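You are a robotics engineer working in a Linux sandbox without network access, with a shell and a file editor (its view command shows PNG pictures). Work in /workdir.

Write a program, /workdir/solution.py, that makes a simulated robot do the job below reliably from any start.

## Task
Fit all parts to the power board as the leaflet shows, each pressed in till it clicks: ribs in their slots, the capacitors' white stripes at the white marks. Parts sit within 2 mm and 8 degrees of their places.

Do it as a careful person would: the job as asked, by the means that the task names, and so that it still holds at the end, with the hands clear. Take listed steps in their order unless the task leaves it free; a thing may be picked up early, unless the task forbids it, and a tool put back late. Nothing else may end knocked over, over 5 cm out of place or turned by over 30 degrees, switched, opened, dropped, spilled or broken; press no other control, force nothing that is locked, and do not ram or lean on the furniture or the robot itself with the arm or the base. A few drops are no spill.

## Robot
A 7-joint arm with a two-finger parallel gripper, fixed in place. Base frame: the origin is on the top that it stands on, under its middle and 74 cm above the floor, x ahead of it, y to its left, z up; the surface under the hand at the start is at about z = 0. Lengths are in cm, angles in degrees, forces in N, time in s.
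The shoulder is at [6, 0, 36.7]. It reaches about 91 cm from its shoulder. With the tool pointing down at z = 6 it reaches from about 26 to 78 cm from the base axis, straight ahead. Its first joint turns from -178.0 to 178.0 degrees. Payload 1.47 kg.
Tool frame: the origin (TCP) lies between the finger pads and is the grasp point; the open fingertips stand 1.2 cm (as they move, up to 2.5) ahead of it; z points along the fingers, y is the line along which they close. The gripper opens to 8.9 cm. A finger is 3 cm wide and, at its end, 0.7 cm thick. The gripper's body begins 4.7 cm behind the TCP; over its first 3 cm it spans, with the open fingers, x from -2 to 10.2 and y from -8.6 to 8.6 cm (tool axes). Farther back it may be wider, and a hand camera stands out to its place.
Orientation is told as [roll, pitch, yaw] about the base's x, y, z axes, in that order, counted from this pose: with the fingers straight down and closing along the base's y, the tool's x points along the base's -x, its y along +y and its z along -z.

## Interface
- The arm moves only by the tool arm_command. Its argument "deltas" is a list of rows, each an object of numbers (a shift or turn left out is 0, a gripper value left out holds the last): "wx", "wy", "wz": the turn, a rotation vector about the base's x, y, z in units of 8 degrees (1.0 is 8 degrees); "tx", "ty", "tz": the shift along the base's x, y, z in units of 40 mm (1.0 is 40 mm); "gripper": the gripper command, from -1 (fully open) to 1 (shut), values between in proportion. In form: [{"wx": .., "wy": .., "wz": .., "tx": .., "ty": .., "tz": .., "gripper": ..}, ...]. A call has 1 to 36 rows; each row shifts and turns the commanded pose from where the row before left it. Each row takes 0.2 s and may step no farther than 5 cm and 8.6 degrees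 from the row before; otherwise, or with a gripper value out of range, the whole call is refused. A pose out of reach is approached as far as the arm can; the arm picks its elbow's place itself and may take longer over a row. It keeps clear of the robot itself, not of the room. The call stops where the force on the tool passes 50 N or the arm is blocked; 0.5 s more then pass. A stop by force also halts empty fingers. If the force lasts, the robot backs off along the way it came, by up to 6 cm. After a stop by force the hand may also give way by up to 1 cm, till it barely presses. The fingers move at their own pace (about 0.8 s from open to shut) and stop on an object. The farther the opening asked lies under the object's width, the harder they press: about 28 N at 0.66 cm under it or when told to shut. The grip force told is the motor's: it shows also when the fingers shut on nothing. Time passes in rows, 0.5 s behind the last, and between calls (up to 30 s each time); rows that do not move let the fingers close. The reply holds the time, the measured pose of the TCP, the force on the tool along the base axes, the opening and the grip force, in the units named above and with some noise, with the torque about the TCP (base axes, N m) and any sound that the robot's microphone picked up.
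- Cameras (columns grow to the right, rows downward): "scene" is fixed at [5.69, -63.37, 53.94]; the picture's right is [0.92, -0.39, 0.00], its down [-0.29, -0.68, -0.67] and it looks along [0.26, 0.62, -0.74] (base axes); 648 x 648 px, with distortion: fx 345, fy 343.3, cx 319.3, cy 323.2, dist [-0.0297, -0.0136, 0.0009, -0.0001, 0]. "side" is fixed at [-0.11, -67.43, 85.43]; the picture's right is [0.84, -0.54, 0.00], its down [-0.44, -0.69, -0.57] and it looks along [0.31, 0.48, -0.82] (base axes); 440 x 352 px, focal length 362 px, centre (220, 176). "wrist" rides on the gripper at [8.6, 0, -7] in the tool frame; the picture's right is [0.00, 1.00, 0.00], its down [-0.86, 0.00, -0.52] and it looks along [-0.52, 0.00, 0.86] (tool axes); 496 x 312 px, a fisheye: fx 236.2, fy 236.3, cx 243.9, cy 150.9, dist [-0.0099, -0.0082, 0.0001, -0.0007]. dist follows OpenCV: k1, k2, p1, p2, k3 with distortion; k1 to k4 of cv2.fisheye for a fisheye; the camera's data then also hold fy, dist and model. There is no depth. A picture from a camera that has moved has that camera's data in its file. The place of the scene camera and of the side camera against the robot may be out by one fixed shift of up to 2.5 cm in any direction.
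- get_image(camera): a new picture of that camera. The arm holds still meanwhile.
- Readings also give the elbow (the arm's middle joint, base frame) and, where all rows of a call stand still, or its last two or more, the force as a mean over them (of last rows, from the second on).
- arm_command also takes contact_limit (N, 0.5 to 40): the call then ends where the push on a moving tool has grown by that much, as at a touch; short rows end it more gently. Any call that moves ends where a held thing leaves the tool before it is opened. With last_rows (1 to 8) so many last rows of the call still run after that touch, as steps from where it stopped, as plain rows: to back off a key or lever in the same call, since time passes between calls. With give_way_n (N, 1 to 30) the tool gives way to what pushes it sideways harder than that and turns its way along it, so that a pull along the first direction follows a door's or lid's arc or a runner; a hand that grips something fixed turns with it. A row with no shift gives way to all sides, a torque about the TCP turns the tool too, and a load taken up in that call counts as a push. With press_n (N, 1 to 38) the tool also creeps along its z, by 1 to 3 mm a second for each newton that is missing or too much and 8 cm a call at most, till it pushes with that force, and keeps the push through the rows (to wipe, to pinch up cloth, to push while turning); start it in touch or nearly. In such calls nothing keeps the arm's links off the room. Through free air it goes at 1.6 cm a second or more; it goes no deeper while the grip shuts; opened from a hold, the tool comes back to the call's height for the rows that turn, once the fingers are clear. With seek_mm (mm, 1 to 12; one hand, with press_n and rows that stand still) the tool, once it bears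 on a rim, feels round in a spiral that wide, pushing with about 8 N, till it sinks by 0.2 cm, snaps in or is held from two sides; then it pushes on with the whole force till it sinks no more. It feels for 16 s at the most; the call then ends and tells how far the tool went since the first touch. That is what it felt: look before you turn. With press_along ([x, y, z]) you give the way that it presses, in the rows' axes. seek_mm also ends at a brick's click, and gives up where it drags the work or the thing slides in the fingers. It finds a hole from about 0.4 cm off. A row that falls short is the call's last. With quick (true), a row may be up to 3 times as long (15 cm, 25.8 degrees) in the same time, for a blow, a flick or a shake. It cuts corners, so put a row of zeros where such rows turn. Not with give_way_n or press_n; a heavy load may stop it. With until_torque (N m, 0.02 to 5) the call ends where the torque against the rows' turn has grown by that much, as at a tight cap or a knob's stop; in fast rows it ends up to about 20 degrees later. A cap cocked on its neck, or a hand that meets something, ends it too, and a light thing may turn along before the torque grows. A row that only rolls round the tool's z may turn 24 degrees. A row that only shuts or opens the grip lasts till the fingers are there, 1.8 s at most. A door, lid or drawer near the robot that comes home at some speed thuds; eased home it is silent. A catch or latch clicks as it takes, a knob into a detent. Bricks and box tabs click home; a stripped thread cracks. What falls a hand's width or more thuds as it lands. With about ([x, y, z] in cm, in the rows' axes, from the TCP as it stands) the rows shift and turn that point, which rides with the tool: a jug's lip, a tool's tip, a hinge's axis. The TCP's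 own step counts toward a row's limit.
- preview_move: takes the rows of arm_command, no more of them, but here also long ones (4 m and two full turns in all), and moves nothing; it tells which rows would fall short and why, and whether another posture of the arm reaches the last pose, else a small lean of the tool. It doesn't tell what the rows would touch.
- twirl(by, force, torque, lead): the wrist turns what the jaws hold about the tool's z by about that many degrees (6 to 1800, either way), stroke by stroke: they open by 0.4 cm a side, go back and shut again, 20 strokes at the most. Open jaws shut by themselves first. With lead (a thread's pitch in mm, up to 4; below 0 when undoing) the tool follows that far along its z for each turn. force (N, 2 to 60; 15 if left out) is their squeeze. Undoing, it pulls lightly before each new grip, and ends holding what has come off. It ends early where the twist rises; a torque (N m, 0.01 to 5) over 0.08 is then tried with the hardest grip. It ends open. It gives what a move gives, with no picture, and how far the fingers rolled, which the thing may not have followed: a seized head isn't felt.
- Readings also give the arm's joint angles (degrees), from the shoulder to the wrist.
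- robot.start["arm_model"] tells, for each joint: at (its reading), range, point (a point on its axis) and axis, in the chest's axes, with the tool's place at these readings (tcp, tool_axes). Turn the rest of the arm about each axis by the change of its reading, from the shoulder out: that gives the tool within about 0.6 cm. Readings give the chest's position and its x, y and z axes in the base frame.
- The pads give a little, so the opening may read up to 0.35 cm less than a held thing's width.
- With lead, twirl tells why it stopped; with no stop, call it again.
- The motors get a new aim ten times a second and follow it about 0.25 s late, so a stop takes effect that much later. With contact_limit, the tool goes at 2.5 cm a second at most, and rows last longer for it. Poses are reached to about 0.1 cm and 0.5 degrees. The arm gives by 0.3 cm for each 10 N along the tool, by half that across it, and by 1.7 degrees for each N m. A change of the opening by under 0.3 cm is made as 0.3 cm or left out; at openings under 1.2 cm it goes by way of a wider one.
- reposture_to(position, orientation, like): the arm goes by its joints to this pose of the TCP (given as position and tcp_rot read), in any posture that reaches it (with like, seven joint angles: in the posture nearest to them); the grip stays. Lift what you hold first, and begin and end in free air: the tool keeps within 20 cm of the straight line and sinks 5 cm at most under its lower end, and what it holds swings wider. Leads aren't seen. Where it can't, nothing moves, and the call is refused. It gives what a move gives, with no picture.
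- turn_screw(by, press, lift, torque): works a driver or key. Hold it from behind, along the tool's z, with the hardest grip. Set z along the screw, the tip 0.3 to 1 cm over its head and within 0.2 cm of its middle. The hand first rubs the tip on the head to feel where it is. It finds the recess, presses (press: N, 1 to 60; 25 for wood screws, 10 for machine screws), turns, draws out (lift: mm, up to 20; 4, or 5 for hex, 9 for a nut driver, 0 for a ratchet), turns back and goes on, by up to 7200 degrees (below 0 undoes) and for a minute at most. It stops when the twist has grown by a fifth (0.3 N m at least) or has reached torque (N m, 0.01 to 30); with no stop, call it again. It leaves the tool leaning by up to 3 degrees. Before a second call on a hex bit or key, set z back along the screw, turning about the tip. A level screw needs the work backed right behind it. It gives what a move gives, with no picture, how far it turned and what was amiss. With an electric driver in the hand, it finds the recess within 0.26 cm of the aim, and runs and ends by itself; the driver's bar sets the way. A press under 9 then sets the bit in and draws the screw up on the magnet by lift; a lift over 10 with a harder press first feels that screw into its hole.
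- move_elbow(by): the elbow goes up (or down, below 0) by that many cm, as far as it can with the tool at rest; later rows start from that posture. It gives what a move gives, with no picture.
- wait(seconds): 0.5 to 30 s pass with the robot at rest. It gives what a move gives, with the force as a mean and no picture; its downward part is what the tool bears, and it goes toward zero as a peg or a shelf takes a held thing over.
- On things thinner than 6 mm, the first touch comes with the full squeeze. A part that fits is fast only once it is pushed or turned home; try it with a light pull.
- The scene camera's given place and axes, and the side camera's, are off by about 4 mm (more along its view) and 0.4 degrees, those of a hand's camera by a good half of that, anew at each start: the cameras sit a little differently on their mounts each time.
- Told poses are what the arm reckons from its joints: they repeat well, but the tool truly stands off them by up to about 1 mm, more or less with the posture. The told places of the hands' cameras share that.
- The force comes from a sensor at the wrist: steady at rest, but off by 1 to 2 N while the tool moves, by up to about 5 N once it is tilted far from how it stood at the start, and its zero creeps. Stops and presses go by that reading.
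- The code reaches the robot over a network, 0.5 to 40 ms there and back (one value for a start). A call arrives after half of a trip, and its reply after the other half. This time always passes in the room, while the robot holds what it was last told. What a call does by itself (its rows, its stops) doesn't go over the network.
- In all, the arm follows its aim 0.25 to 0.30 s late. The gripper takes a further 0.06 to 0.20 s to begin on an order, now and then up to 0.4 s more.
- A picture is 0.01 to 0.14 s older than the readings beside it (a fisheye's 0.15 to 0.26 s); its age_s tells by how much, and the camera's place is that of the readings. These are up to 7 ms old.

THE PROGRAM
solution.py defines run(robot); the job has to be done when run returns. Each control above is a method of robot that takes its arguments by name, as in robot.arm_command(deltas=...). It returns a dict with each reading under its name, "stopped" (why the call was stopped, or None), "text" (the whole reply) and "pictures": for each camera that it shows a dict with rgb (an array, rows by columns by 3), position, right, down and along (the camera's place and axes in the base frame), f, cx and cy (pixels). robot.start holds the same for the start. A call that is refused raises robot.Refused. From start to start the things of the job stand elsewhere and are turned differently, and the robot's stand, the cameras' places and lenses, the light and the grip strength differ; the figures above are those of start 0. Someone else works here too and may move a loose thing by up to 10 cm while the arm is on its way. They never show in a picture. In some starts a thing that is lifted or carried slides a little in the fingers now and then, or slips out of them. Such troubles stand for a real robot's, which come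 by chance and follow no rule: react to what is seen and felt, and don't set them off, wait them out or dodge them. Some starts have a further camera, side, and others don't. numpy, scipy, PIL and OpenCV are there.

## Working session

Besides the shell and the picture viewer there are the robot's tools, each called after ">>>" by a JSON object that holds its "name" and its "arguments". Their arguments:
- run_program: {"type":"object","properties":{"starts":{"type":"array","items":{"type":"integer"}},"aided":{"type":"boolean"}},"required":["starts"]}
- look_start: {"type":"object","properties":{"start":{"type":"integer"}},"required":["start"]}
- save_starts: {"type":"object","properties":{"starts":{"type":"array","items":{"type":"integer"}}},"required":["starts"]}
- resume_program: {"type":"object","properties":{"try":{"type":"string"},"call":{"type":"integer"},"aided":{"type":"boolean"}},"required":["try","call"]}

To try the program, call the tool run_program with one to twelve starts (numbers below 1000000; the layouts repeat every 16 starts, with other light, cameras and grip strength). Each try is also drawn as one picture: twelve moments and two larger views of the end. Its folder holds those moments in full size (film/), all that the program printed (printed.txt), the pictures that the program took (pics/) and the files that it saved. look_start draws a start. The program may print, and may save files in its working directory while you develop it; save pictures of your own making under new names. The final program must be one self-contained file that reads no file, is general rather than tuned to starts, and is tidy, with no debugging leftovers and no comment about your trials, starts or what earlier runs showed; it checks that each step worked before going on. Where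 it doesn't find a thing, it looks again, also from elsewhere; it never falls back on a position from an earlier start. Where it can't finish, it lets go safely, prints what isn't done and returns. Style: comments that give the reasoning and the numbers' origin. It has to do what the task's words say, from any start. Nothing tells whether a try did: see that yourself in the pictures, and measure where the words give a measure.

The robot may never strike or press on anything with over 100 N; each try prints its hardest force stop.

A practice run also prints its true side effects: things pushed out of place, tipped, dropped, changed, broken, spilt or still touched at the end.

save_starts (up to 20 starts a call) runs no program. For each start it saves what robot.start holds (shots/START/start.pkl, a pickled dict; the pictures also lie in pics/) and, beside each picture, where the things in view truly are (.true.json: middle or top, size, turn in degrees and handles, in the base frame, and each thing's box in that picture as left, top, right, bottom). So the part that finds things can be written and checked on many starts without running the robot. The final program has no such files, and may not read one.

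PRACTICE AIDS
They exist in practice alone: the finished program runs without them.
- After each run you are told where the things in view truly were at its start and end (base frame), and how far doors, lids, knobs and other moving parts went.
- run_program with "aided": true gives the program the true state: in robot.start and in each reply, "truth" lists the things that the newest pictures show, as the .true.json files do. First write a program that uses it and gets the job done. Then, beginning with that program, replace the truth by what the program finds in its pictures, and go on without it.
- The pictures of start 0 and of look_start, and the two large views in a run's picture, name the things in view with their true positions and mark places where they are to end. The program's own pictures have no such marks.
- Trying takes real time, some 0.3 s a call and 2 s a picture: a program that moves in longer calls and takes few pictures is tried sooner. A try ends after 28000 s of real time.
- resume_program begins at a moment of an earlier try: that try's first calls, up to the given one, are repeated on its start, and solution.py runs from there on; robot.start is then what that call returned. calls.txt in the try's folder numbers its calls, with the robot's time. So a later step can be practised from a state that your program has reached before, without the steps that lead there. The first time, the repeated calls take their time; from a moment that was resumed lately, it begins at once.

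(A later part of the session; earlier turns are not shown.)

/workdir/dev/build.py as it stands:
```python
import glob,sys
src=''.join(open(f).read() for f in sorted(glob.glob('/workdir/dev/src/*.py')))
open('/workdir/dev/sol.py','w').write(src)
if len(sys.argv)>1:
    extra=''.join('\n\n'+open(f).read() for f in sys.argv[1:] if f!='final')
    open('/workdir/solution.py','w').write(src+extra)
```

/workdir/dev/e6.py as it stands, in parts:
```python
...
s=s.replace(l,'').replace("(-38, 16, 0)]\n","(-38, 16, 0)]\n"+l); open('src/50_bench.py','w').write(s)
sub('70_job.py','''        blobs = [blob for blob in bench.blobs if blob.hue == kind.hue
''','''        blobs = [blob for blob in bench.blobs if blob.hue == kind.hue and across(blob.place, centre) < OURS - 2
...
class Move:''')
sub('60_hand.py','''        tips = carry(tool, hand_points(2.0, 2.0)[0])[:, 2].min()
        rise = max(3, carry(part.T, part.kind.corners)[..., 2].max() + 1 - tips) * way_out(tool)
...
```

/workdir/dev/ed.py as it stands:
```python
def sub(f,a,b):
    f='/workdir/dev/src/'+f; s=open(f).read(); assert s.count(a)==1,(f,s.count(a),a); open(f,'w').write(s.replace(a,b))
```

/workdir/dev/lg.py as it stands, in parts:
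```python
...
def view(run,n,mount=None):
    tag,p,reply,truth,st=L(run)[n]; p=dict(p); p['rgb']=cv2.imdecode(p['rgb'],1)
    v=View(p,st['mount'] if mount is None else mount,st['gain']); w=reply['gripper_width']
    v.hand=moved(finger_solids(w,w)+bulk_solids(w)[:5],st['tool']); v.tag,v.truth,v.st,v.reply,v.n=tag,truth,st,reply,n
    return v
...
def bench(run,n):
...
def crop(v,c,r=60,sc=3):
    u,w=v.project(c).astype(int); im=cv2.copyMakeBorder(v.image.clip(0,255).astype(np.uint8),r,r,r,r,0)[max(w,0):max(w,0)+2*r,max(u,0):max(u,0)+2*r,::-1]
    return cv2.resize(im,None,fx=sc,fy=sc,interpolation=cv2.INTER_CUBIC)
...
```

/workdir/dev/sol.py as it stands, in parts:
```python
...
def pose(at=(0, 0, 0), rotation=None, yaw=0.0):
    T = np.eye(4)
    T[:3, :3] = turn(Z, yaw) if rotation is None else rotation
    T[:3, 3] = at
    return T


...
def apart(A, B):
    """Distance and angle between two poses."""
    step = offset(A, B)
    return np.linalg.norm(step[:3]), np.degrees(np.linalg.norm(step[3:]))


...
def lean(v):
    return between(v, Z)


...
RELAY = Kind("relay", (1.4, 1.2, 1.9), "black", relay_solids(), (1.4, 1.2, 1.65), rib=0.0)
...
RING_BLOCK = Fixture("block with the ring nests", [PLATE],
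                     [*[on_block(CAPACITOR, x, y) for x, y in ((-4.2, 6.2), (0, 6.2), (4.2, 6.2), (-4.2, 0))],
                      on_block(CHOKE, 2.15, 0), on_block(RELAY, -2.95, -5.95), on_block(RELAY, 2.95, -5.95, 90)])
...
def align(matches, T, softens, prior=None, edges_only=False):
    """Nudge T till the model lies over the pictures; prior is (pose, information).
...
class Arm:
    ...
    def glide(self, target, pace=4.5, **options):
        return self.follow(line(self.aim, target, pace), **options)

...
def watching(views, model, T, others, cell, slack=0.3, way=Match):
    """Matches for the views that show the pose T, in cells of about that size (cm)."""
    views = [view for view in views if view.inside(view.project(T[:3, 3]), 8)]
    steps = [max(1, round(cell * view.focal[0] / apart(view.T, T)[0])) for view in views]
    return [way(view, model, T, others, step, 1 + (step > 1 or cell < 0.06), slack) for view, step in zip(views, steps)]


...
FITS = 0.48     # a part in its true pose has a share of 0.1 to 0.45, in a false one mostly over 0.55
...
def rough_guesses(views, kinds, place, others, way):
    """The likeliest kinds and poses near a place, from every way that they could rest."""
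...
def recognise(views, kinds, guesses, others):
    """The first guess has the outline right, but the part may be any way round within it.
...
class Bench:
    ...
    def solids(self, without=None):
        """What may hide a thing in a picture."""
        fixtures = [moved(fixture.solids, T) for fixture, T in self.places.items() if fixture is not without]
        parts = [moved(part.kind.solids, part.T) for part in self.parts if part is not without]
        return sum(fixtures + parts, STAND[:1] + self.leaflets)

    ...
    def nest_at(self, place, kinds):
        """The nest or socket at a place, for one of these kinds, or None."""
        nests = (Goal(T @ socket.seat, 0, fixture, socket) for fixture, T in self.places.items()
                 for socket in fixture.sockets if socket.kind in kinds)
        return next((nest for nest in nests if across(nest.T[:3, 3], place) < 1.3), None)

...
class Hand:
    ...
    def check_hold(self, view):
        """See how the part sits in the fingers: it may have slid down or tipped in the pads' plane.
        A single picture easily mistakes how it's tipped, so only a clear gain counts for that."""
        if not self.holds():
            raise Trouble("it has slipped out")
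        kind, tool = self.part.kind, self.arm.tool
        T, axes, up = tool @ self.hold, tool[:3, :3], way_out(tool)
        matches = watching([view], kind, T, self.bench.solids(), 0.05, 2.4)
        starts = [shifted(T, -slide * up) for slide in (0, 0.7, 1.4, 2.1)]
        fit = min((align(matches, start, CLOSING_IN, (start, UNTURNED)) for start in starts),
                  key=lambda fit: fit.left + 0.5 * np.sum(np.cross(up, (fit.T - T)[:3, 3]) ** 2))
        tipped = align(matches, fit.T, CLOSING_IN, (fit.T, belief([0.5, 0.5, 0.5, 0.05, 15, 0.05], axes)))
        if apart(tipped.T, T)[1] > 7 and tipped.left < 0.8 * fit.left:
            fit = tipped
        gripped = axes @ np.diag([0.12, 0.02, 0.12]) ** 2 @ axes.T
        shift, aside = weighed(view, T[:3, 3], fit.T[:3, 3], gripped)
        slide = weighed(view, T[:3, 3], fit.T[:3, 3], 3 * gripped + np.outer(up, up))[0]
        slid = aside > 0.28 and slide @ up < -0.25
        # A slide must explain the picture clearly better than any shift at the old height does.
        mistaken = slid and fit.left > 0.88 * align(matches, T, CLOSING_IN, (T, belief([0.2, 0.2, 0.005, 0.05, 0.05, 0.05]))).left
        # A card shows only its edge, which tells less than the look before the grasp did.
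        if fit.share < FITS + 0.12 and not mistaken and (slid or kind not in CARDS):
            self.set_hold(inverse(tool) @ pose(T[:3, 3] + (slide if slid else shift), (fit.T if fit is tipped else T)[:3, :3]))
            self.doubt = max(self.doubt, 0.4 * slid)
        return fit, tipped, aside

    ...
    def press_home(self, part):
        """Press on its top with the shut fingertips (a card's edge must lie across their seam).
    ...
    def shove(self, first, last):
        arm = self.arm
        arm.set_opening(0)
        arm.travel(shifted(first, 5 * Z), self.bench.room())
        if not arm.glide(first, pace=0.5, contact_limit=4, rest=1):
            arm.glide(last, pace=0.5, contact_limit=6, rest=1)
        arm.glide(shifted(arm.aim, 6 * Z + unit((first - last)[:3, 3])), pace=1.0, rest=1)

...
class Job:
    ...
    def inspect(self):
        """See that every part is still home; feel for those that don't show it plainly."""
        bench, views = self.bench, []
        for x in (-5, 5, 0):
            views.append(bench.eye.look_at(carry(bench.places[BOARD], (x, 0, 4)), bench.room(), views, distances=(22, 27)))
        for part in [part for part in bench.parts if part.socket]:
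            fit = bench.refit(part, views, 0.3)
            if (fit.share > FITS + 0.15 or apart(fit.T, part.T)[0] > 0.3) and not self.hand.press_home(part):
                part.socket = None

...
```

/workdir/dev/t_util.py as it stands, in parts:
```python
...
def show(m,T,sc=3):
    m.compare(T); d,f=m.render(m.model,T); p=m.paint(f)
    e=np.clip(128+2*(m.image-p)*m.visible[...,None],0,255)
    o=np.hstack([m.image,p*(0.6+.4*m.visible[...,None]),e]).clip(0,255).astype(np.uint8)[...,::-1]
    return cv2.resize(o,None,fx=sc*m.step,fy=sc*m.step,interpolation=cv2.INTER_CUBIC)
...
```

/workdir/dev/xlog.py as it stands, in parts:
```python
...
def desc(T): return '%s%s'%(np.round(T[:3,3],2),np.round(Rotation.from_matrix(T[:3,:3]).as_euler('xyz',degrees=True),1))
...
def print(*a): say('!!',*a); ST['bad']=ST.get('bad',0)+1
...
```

```bash
cd /workdir/dev; cat > /tmp/e10.py <<'EOF'
from ed import sub
sub('60_hand.py','''apart(tipped.T, T)[1] > 7 and''','''apart(tipped.T, T)[1] > 10 and''')
sub('60_hand.py','''arm.glide(last, pace=0.5, contact_limit=6, rest=1)''','''arm.glide(last, pace=0.5, contact_limit=14, rest=1)''')
sub('70_job.py','''            if (fit.share > FITS + 0.15 or apart(fit.T, part.T)[0] > 0.3) and not self.hand.press_home(part):
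''','''            doubtful = fit.share > FITS + 0.15 or apart(fit.T, part.T)[0] > 0.3 or lean(fit.T[:3, 2]) > 3
            if doubtful and not self.hand.press_home(part):
''')
EOF
PYTHONPATH=. python3 /tmp/e10.py; python3 build.py; cat > t97.py <<'EOF'
from lg import *
import sol
run='023_start35'; ims=[]
for ns in ((159,160,161,162),(184,185,186,187)):
    b=bench(run,ns[0]); vs=[view(run,n) for n in ns]; c=np.array([22,57.6,3.]); print([t for t in vs[0].truth if t['name']=='relay'][:1])
    others=b.solids()
    nest=b.nest_at(c,[RELAY]); print('nest',nest and desc(nest.T))
    for g in ([(RELAY,nest.T)],rough_guesses(vs,[RELAY],c,others,Outline),[(RELAY,pose(c,yaw=40))]):
        p,sh=recognise(vs,[RELAY],g,others); f=align(watching(vs,RELAY,p.T,others,.07),p.T,(0,0)); print(desc(p.T),p.sure,sh,'share %.2f edges %.2f area %.1f'%(f.share,f.edges,f.area))
    f=align(watching(vs,RELAY,p.T,b.solids(without=RING_BLOCK),.07),p.T,(0,0)); print('no block: share %.2f edges %.2f'%(f.share,f.edges))
    if ns[0]==159: ims=[crop(v,c,50,3) for v in vs]+[cv2.resize(show(m,p.T,2),(900,300)) for m in watching(vs,RELAY,p.T,others,.07)[:1]]
cv2.imwrite('/workdir/v/m.png',np.vstack([np.hstack(ims[:4]),np.hstack([ims[4],np.zeros((300,300,3),np.uint8)])]))
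EOF
python3 t97.py
```

```text
[{'name': 'relay', 'centre': [22.0, 57.6, 3.0], 'size': [2.8, 2.6, 3.8], 'yaw': 40.0, 'tilt': 0, 'foot_top_z': [1.1, 4.9]}]
nest NoneTraceback (most recent call last):
  File "/workdir/dev/t97.py", line 8, in <module>
    for g in ([(RELAY,nest.T)],rough_guesses(vs,[RELAY],c,others,Outline),[(RELAY,pose(c,yaw=40))]):
                      ^^^^^^
AttributeError: 'NoneType' object has no attribute 'T'
```

View /workdir/v/m.png

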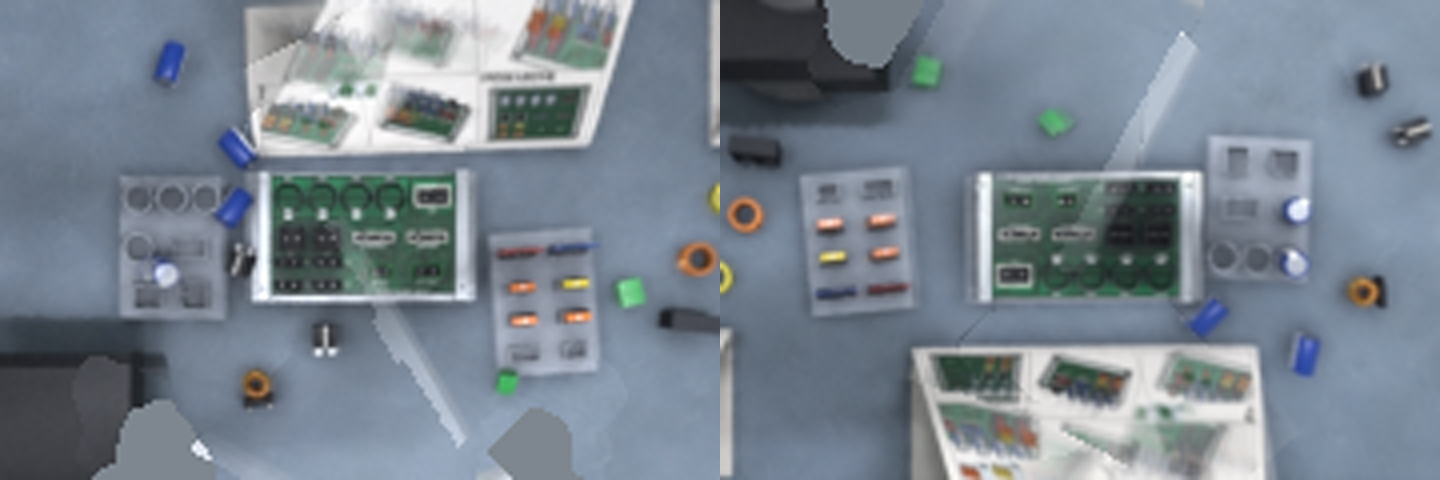

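```bash
cd /workdir/dev; sed -i 's/for g in (\[(RELAY,nest.T)\],/for g in (/' t97.py; python3 t97.py
```

```text
[{'name': 'relay', 'centre': [22.0, 57.6, 3.0], 'size': [2.8, 2.6, 3.8], 'yaw': 40.0, 'tilt': 0, 'foot_top_z': [1.1, 4.9]}]
nest None
[22.04 57.47  3.04] rot [ 0.2 -1.2 38.2] True 1 share 0.29 edges 0.62 area 47.1
[22.03 57.48  3.04] rot [ 0.2 -1.6 37.7] True 1 share 0.29 edges 0.62 area 47.1
no block: share 0.31 edges 0.58
[{'name': 'relay', 'centre': [22.0, 57.6, 3.0], 'size': [2.8, 2.6, 3.8], 'yaw': 40.0, 'tilt': 0, 'foot_top_z': [1.1, 4.9]}]
nest None
[22.04 57.49  3.06] rot [-0.1 -1.1 38.5] True 1 share 0.28 edges 0.63 area 47.5
[22.04 57.49  3.06] rot [-0.  -1.3 38.4] True 1 share 0.28 edges 0.62 area 47.5
no block: share 0.30 edges 0.56
```

View /workdir/v/m.png

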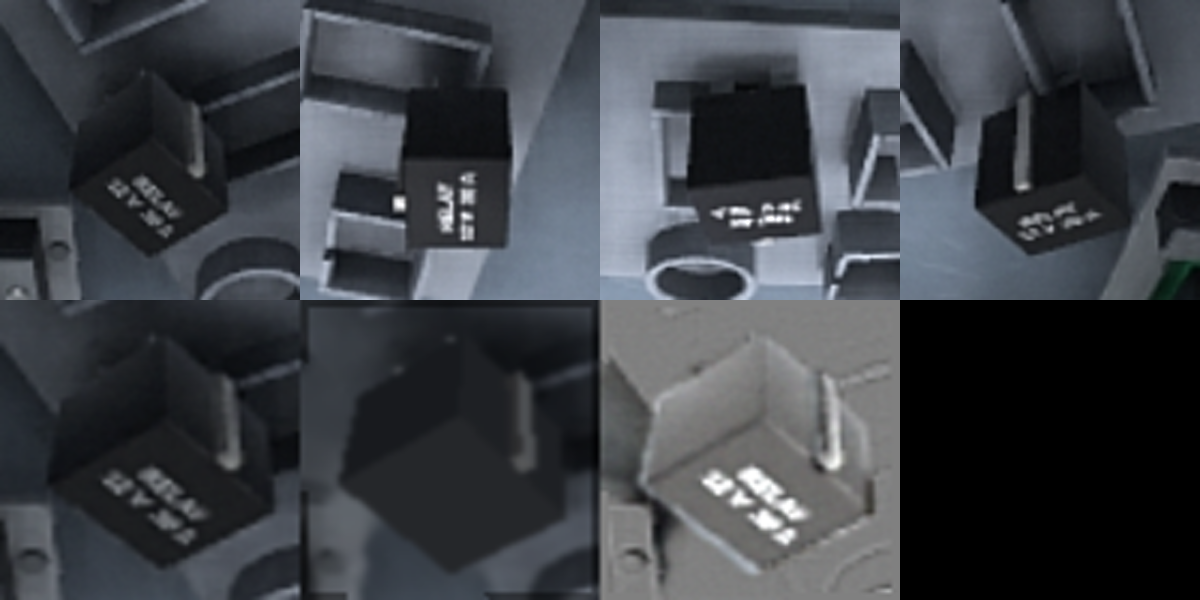

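```bash
cd /workdir; wc -l dev/src/*.py
```

```text
    97 dev/src/00_head.py
   232 dev/src/10_models.py
   336 dev/src/20_vision.py
   347 dev/src/30_arm.py
    92 dev/src/35_eye.py
   151 dev/src/40_find.py
   171 dev/src/45_parts.py
   274 dev/src/50_bench.py
   220 dev/src/55_plan.py
   234 dev/src/60_hand.py
   203 dev/src/70_job.py
  2357 total
```

```bash
cd /workdir/dev; cat src/00_head.py src/45_parts.py
```

```text
"""Fit the fifteen parts to the power board, in the leaflet's order.

Everything is found by laying solid models over the hand camera's pictures. A part that
lies on its side is taken with a leaning hand, stood up, and taken anew from above; then
it is set into its socket by sight and touch and pressed till it clicks.
Lengths are in cm, angles in degrees, forces in N. A pose is a 4 x 4 matrix.
"""
import functools
import itertools

import cv2
import numpy as np
from scipy import ndimage
from scipy.spatial.transform import Rotation

X, Y, Z = np.eye(3)
DOWN = np.diag([-1.0, 1.0, -1.0])       # the tool's axes at roll = pitch = yaw = 0


class Trouble(Exception):
    """A step didn't work out; the caller looks again and tries another way."""


class Moved(Trouble):
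    """A thing isn't where it was last seen."""


# ---------------------------------------------------------------------------- poses

def turn(axis, degrees):
    """The rotation matrix about a unit axis."""
    return cv2.Rodrigues(np.radians(degrees) * np.asarray(axis, float))[0]


def pose(at=(0, 0, 0), rotation=None, yaw=0.0):
    T = np.eye(4)
    T[:3, :3] = turn(Z, yaw) if rotation is None else rotation
    T[:3, 3] = at
    return T


def inverse(T):
    return pose(-T[:3, :3].T @ T[:3, 3], T[:3, :3].T)


def carry(T, points):
    return np.asarray(points, float) @ T[:3, :3].T + T[:3, 3]


def shifted(T, by):
    return pose(T[:3, 3] + by, T[:3, :3])


def nudged(T, step):
    """T shifted by step[:3] and turned about its own origin by step[3:] (radians)."""
    return pose(T[:3, 3] + step[:3], cv2.Rodrigues(np.asarray(step[3:], float))[0] @ T[:3, :3])


def offset(A, B):
    """The step that nudges B to A."""
    return np.r_[A[:3, 3] - B[:3, 3], Rotation.from_matrix(A[:3, :3] @ B[:3, :3].T).as_rotvec()]


def apart(A, B):
    """Distance and angle between two poses."""
    step = offset(A, B)
    return np.linalg.norm(step[:3]), np.degrees(np.linalg.norm(step[3:]))


def unit(v):
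    return v / np.maximum(np.linalg.norm(v, axis=-1, keepdims=True), 1e-9)


def heading(v):
    return np.degrees(np.arctan2(v[1], v[0]))


def between(a, b):
    """The angle between two directions."""
    return np.degrees(np.arccos(np.clip(np.sum(unit(a) * unit(b), -1), -1, 1)))


def lean(v):
    return between(v, Z)


def across(a, b):
    """The distance between two places, as seen from above."""
    return np.linalg.norm(np.subtract(a, b)[..., :2], axis=-1)


def levelled(T):
    return pose(T[:3, 3] * [1, 1, 0], yaw=heading(T[:3, 0]))


CORNERS = np.array(list(itertools.product((-1.0, 1.0), repeat=3)))
QUARTER_TURNS = np.round(Rotation.create_group("O").as_matrix())    # the 24 of a cube


# --------------------------------------------------------------------- finding parts

class Blob:
    """Something of a part's colour that hasn't been made out."""

    def __init__(self, hue, place, strength):
        self.hue, self.place, self.strength = hue, place, strength
        self.solid = tube(*place[:2], (0, max(place[2] + 2, 3)), 2.4, GREY)
        self.real = strength > (0.2 if hue == "black" else 0.08)        # shadows pass for a weak black


class Part:
    """A part. sure: what it is and which way round are beyond doubt. studied: it's known well
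    enough to be taken. doubted: how often a last look hasn't borne that out. socket: the
    one that it has been pressed into."""

    def __init__(self, kind, T, sure):
        self.kind, self.T, self.sure = kind, T, sure
        self.studied, self.doubted, self.socket = False, 0, None


def sightings(views, known, unreadable, centre, radius):
    """Blobs, strongest first: where the views agree on a colour that no known solid explains.

    unreadable(hue) gives the solids before which that colour means nothing.
    """
    cell, model = 0.4 if radius < 20 else 0.6, Model(known)
    span = np.arange(-radius, radius, cell)
    points = centre * [1, 1, 0] + np.stack(np.meshgrid(span, span, np.arange(0.4, 6.8, cell), indexing="ij"), -1)
    votes, counts = np.zeros((2, len(HUES)) + points.shape[:3], np.float32)
    for view in views:
        whole, image = Patch(view), blur(view.image, 0.7)
        depth, faces = whole.render(model, np.eye(4))
        pixel = view.sample(np.arange(depth.size).reshape(depth.shape), points, 0)
        seen = view.open_sight().ravel()[pixel] & (np.linalg.norm(points - whole.origin, axis=-1) < depth.ravel()[pixel])
        per_cm = view.focal[0] / max(whole.origin[2], 12)
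        for n, hue in enumerate(HUES):
            explained = hue_mask(model.colours, hue)[faces] & (faces >= 0) | np.isfinite(whole.depth_of(unreadable(hue)))
            explained = grow(explained, 1 + 0.25 * per_cm)
            coloured = hue_mask(image, hue) & ~explained
            coloured = ~grow(~grow(coloured, 0.5 * per_cm), 0.5 * per_cm)       # over ribs, lids and sheen
            telling = seen & ~explained.ravel()[pixel]
            votes[n] += telling & coloured.ravel()[pixel]
            counts[n] += telling
    blobs, shares = [], dict(zip(HUES, votes / (counts + 0.4)))
    shares["green"] = np.maximum(shares["green"], shares.pop("pure green"))
    for hue, share in shares.items():
        filled = ndimage.gaussian_filter(share ** 3, 0.7 / cell, mode="constant")
        peaks = (filled == ndimage.maximum_filter(filled, int(3 / cell))) & (filled > 0.04)
        blobs += [Blob(hue, place, strength) for place, strength in zip(points[peaks], filled[peaks])]
    return sorted(blobs, key=lambda blob: -blob.strength)


def watching(views, model, T, others, cell, slack=0.3, way=Match):
    """Matches for the views that show the pose T, in cells of about that size (cm)."""
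    views = [view for view in views if view.inside(view.project(T[:3, 3]), 8)]
    steps = [max(1, round(cell * view.focal[0] / apart(view.T, T)[0])) for view in views]
    return [way(view, model, T, others, step, 1 + (step > 1 or cell < 0.06), slack) for view, step in zip(views, steps)]


def alike(kind, A, B):
    """Whether two poses come to the same. A lying capacitor may roll as it likes, and
    which end of a terminal block is its top is settled by screws_seen."""
    if kind is CAPACITOR and lean(A[:3, 2]) > 45:
        return A[:3, 2] @ B[:3, 2] > 0.85
    same = [pose()] + [pose(yaw=180)] * kind.twofold + [END_OVER_END] * (kind in TERMINALS)
    return min(apart(A, B @ other)[1] for other in same) < 30


END_OVER_END = pose(rotation=turn(Y, 180))


def screws_seen(views, kind, T, others):
    """Above 0 where T has a terminal block's screws at the right end, below 0 if at the other.

    The least green fifth of an end is 0.2 as green as the rest with screws, 0.85 without.
    """
    strip = np.stack(np.meshgrid(np.linspace(-1, 1, 15) * (kind.half[0] - 0.25), np.linspace(-0.3, 0.3, 5), 1.5), -1)
    evidence = 0
    for view in views:
        facing = unit(view.T[:3, 3] - T[:3, 3]) @ T[:3, 2]
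        points = carry(T, strip.reshape(-1, 3) * np.sign(facing))
        front = view.sample(Patch(view).depth_of(others + view.hand), points, 0)
        if abs(facing) > 0.35 and np.all(front > np.linalg.norm(points - view.T[:3, 3], axis=1) - 0.3):
            r, g, b = np.moveaxis(blur(view.image, 0.5), -1, 0)
            least, most = np.percentile(view.sample((2 * g - r - b) / (r + g + b + 20), points), (20, 85))
            if most > 0.25:
                evidence += np.sign(facing) * (abs(facing) - 0.25) * (0.58 - max(least, 0) / most)
    return evidence


RESTING = [turn(Z, yaw) @ face for yaw in range(0, 360, 30)
           for face in (turn(X, 0), turn(X, 90), turn(X, -90), turn(X, 180), turn(Y, 90), turn(Y, -90))]
SPINS = {CAPACITOR: [turn(Z, yaw) @ turn(X, flip) for yaw in range(0, 360, 20) for flip in (0, 180)],
         CHOKE: [turn(Y, roll) for roll in range(0, 360, 30)]}
FITS = 0.48     # a part in its true pose has a share of 0.1 to 0.45, in a false one mostly over 0.55


def improve(guesses, matches, softens):
    """Align each guess (kind, pose); gives the distinct results as (kind, fit), best first."""
    fits, distinct = [], []
    for kind, T in guesses:
        for match in matches:
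            match.model = kind
        fit = align(matches, T, softens)
        fit.left += 4 * max(-0.3 - carry(fit.T, kind.points)[:, 2].min(), 0)     # nothing sinks into the table
        fits.append((kind, fit))
    for kind, fit in sorted(fits, key=lambda f: f[1].left):
        if not any(kind is other and alike(kind, fit.T, kept.T) for other, kept in distinct):
            distinct.append((kind, fit))
    return distinct


def leading(fits, count):
    return [(kind, fit.T) for kind, fit in fits[:count]]


def rough_guesses(views, kinds, place, others, way):
    """The likeliest kinds and poses near a place, from every way that they could rest."""
    anything = Kind("part", (2.7, 2.7, 2.3), kinds[0].hue, [tube(0, 0, (-2.3, 2.3), 2.7, GREY)], (0, 0, 0))
    matches = watching(views, anything, pose(place), others, 0.25, 0.5, way)
    guesses = [(kind, pose((*place[:2], max(place[2], np.abs(R[2]) @ kind.half)), R)) for kind in kinds for R in RESTING]
    fits = improve(guesses, matches, (2, 1, 0.5))
    return leading(improve(leading(fits, 14), matches, np.repeat((1, 0.5, 0), 3)), 3)


def recognise(views, kinds, guesses, others):
    """The first guess has the outline right, but the part may be any way round within it.
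    Gives the part that explains the views best and its share, or 1 if it can't be real."""
    kind, T = guesses[0]
    guesses = guesses + [(other, T @ pose(kind.core - R @ other.core, R))
                         for other in kinds if np.abs(other.half - kind.half).max() < 0.6
                         for R in SPINS.get(other, QUARTER_TURNS) if abs(np.abs(R[2]) @ other.half - kind.half[2]) < 0.7]
    matches = [m for way in (Match, Outline) for m in watching(views, kind, T, others, 0.14, 0.6, way)]
    fits = improve(leading(improve(guesses, matches, (0.5, 0)), 4), matches, (0.5, 0, 0, 0, 0))
    kind, T = leading(fits, 1)[0]
    sure = len(fits) == 1 or fits[1][1].left > fits[0][1].left + 0.4
    if kind in TERMINALS:
        screws = screws_seen(views, kind, T, others)
        T, sure = T if screws > 0 else T @ END_OVER_END, sure and abs(screws) > 0.07
    fit = align(watching(views, kind, T, others, 0.07), T, (0.5, 0, 0, 0))
    # A deep shadow or another black thing can pass for a relay, but never fits as sharply.
    real = -0.5 < fit.T[2, 3] < 8.5 and (fit.edges > 0.72 and fit.share < 0.38 if kind is RELAY else fit.edges > 0.3)
    return Part(kind, fit.T, sure and fit.share < FITS and fit.area > 6), fit.share if real else 1


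def steadied(kind, T, floor):
    """The pose made exactly level, if it's within a fit's error of resting flat on the floor
    (a lying choke or card never does), else None."""
    k = np.abs(T[2, :3]).argmax()
    up, height = T[:3, k] * np.sign(T[2, k]), kind.half[k]
    if kind is CAPACITOR and k < 2:
        up = unit(Z - T[2, 2] * T[:3, 2])
    if lean(up) > 5 or abs(T[2, 3] - floor - height) > 0.3 or k < 2 and kind in (CHOKE, *CARDS):
        return None
    return nudged(T, np.r_[0, 0, floor + height - T[2, 3], np.cross(up, Z)])


UNTURNED = belief([0.5, 0.5, 0.5, 0.05, 0.05, 0.05])
CLOSING_IN = (2, 1, 1, 0.5, 0, 0, 0)


def weighed(view, believed, seen, spread):
    """The shift from a believed place, whose covariance is spread, that one picture warrants;
    and how far the two lie apart across the line of sight. Along that line a picture tells next
    to nothing: a part that looks 3 % small seems 0.4 cm further off."""
    sight, shift = unit(believed - view.T[:3, 3]), seen - believed
    noise = 0.08 ** 2 * np.eye(3) + 0.6 ** 2 * np.outer(sight, sight)
    return spread @ np.linalg.solve(spread + noise, shift), np.linalg.norm(np.cross(sight, shift))
```

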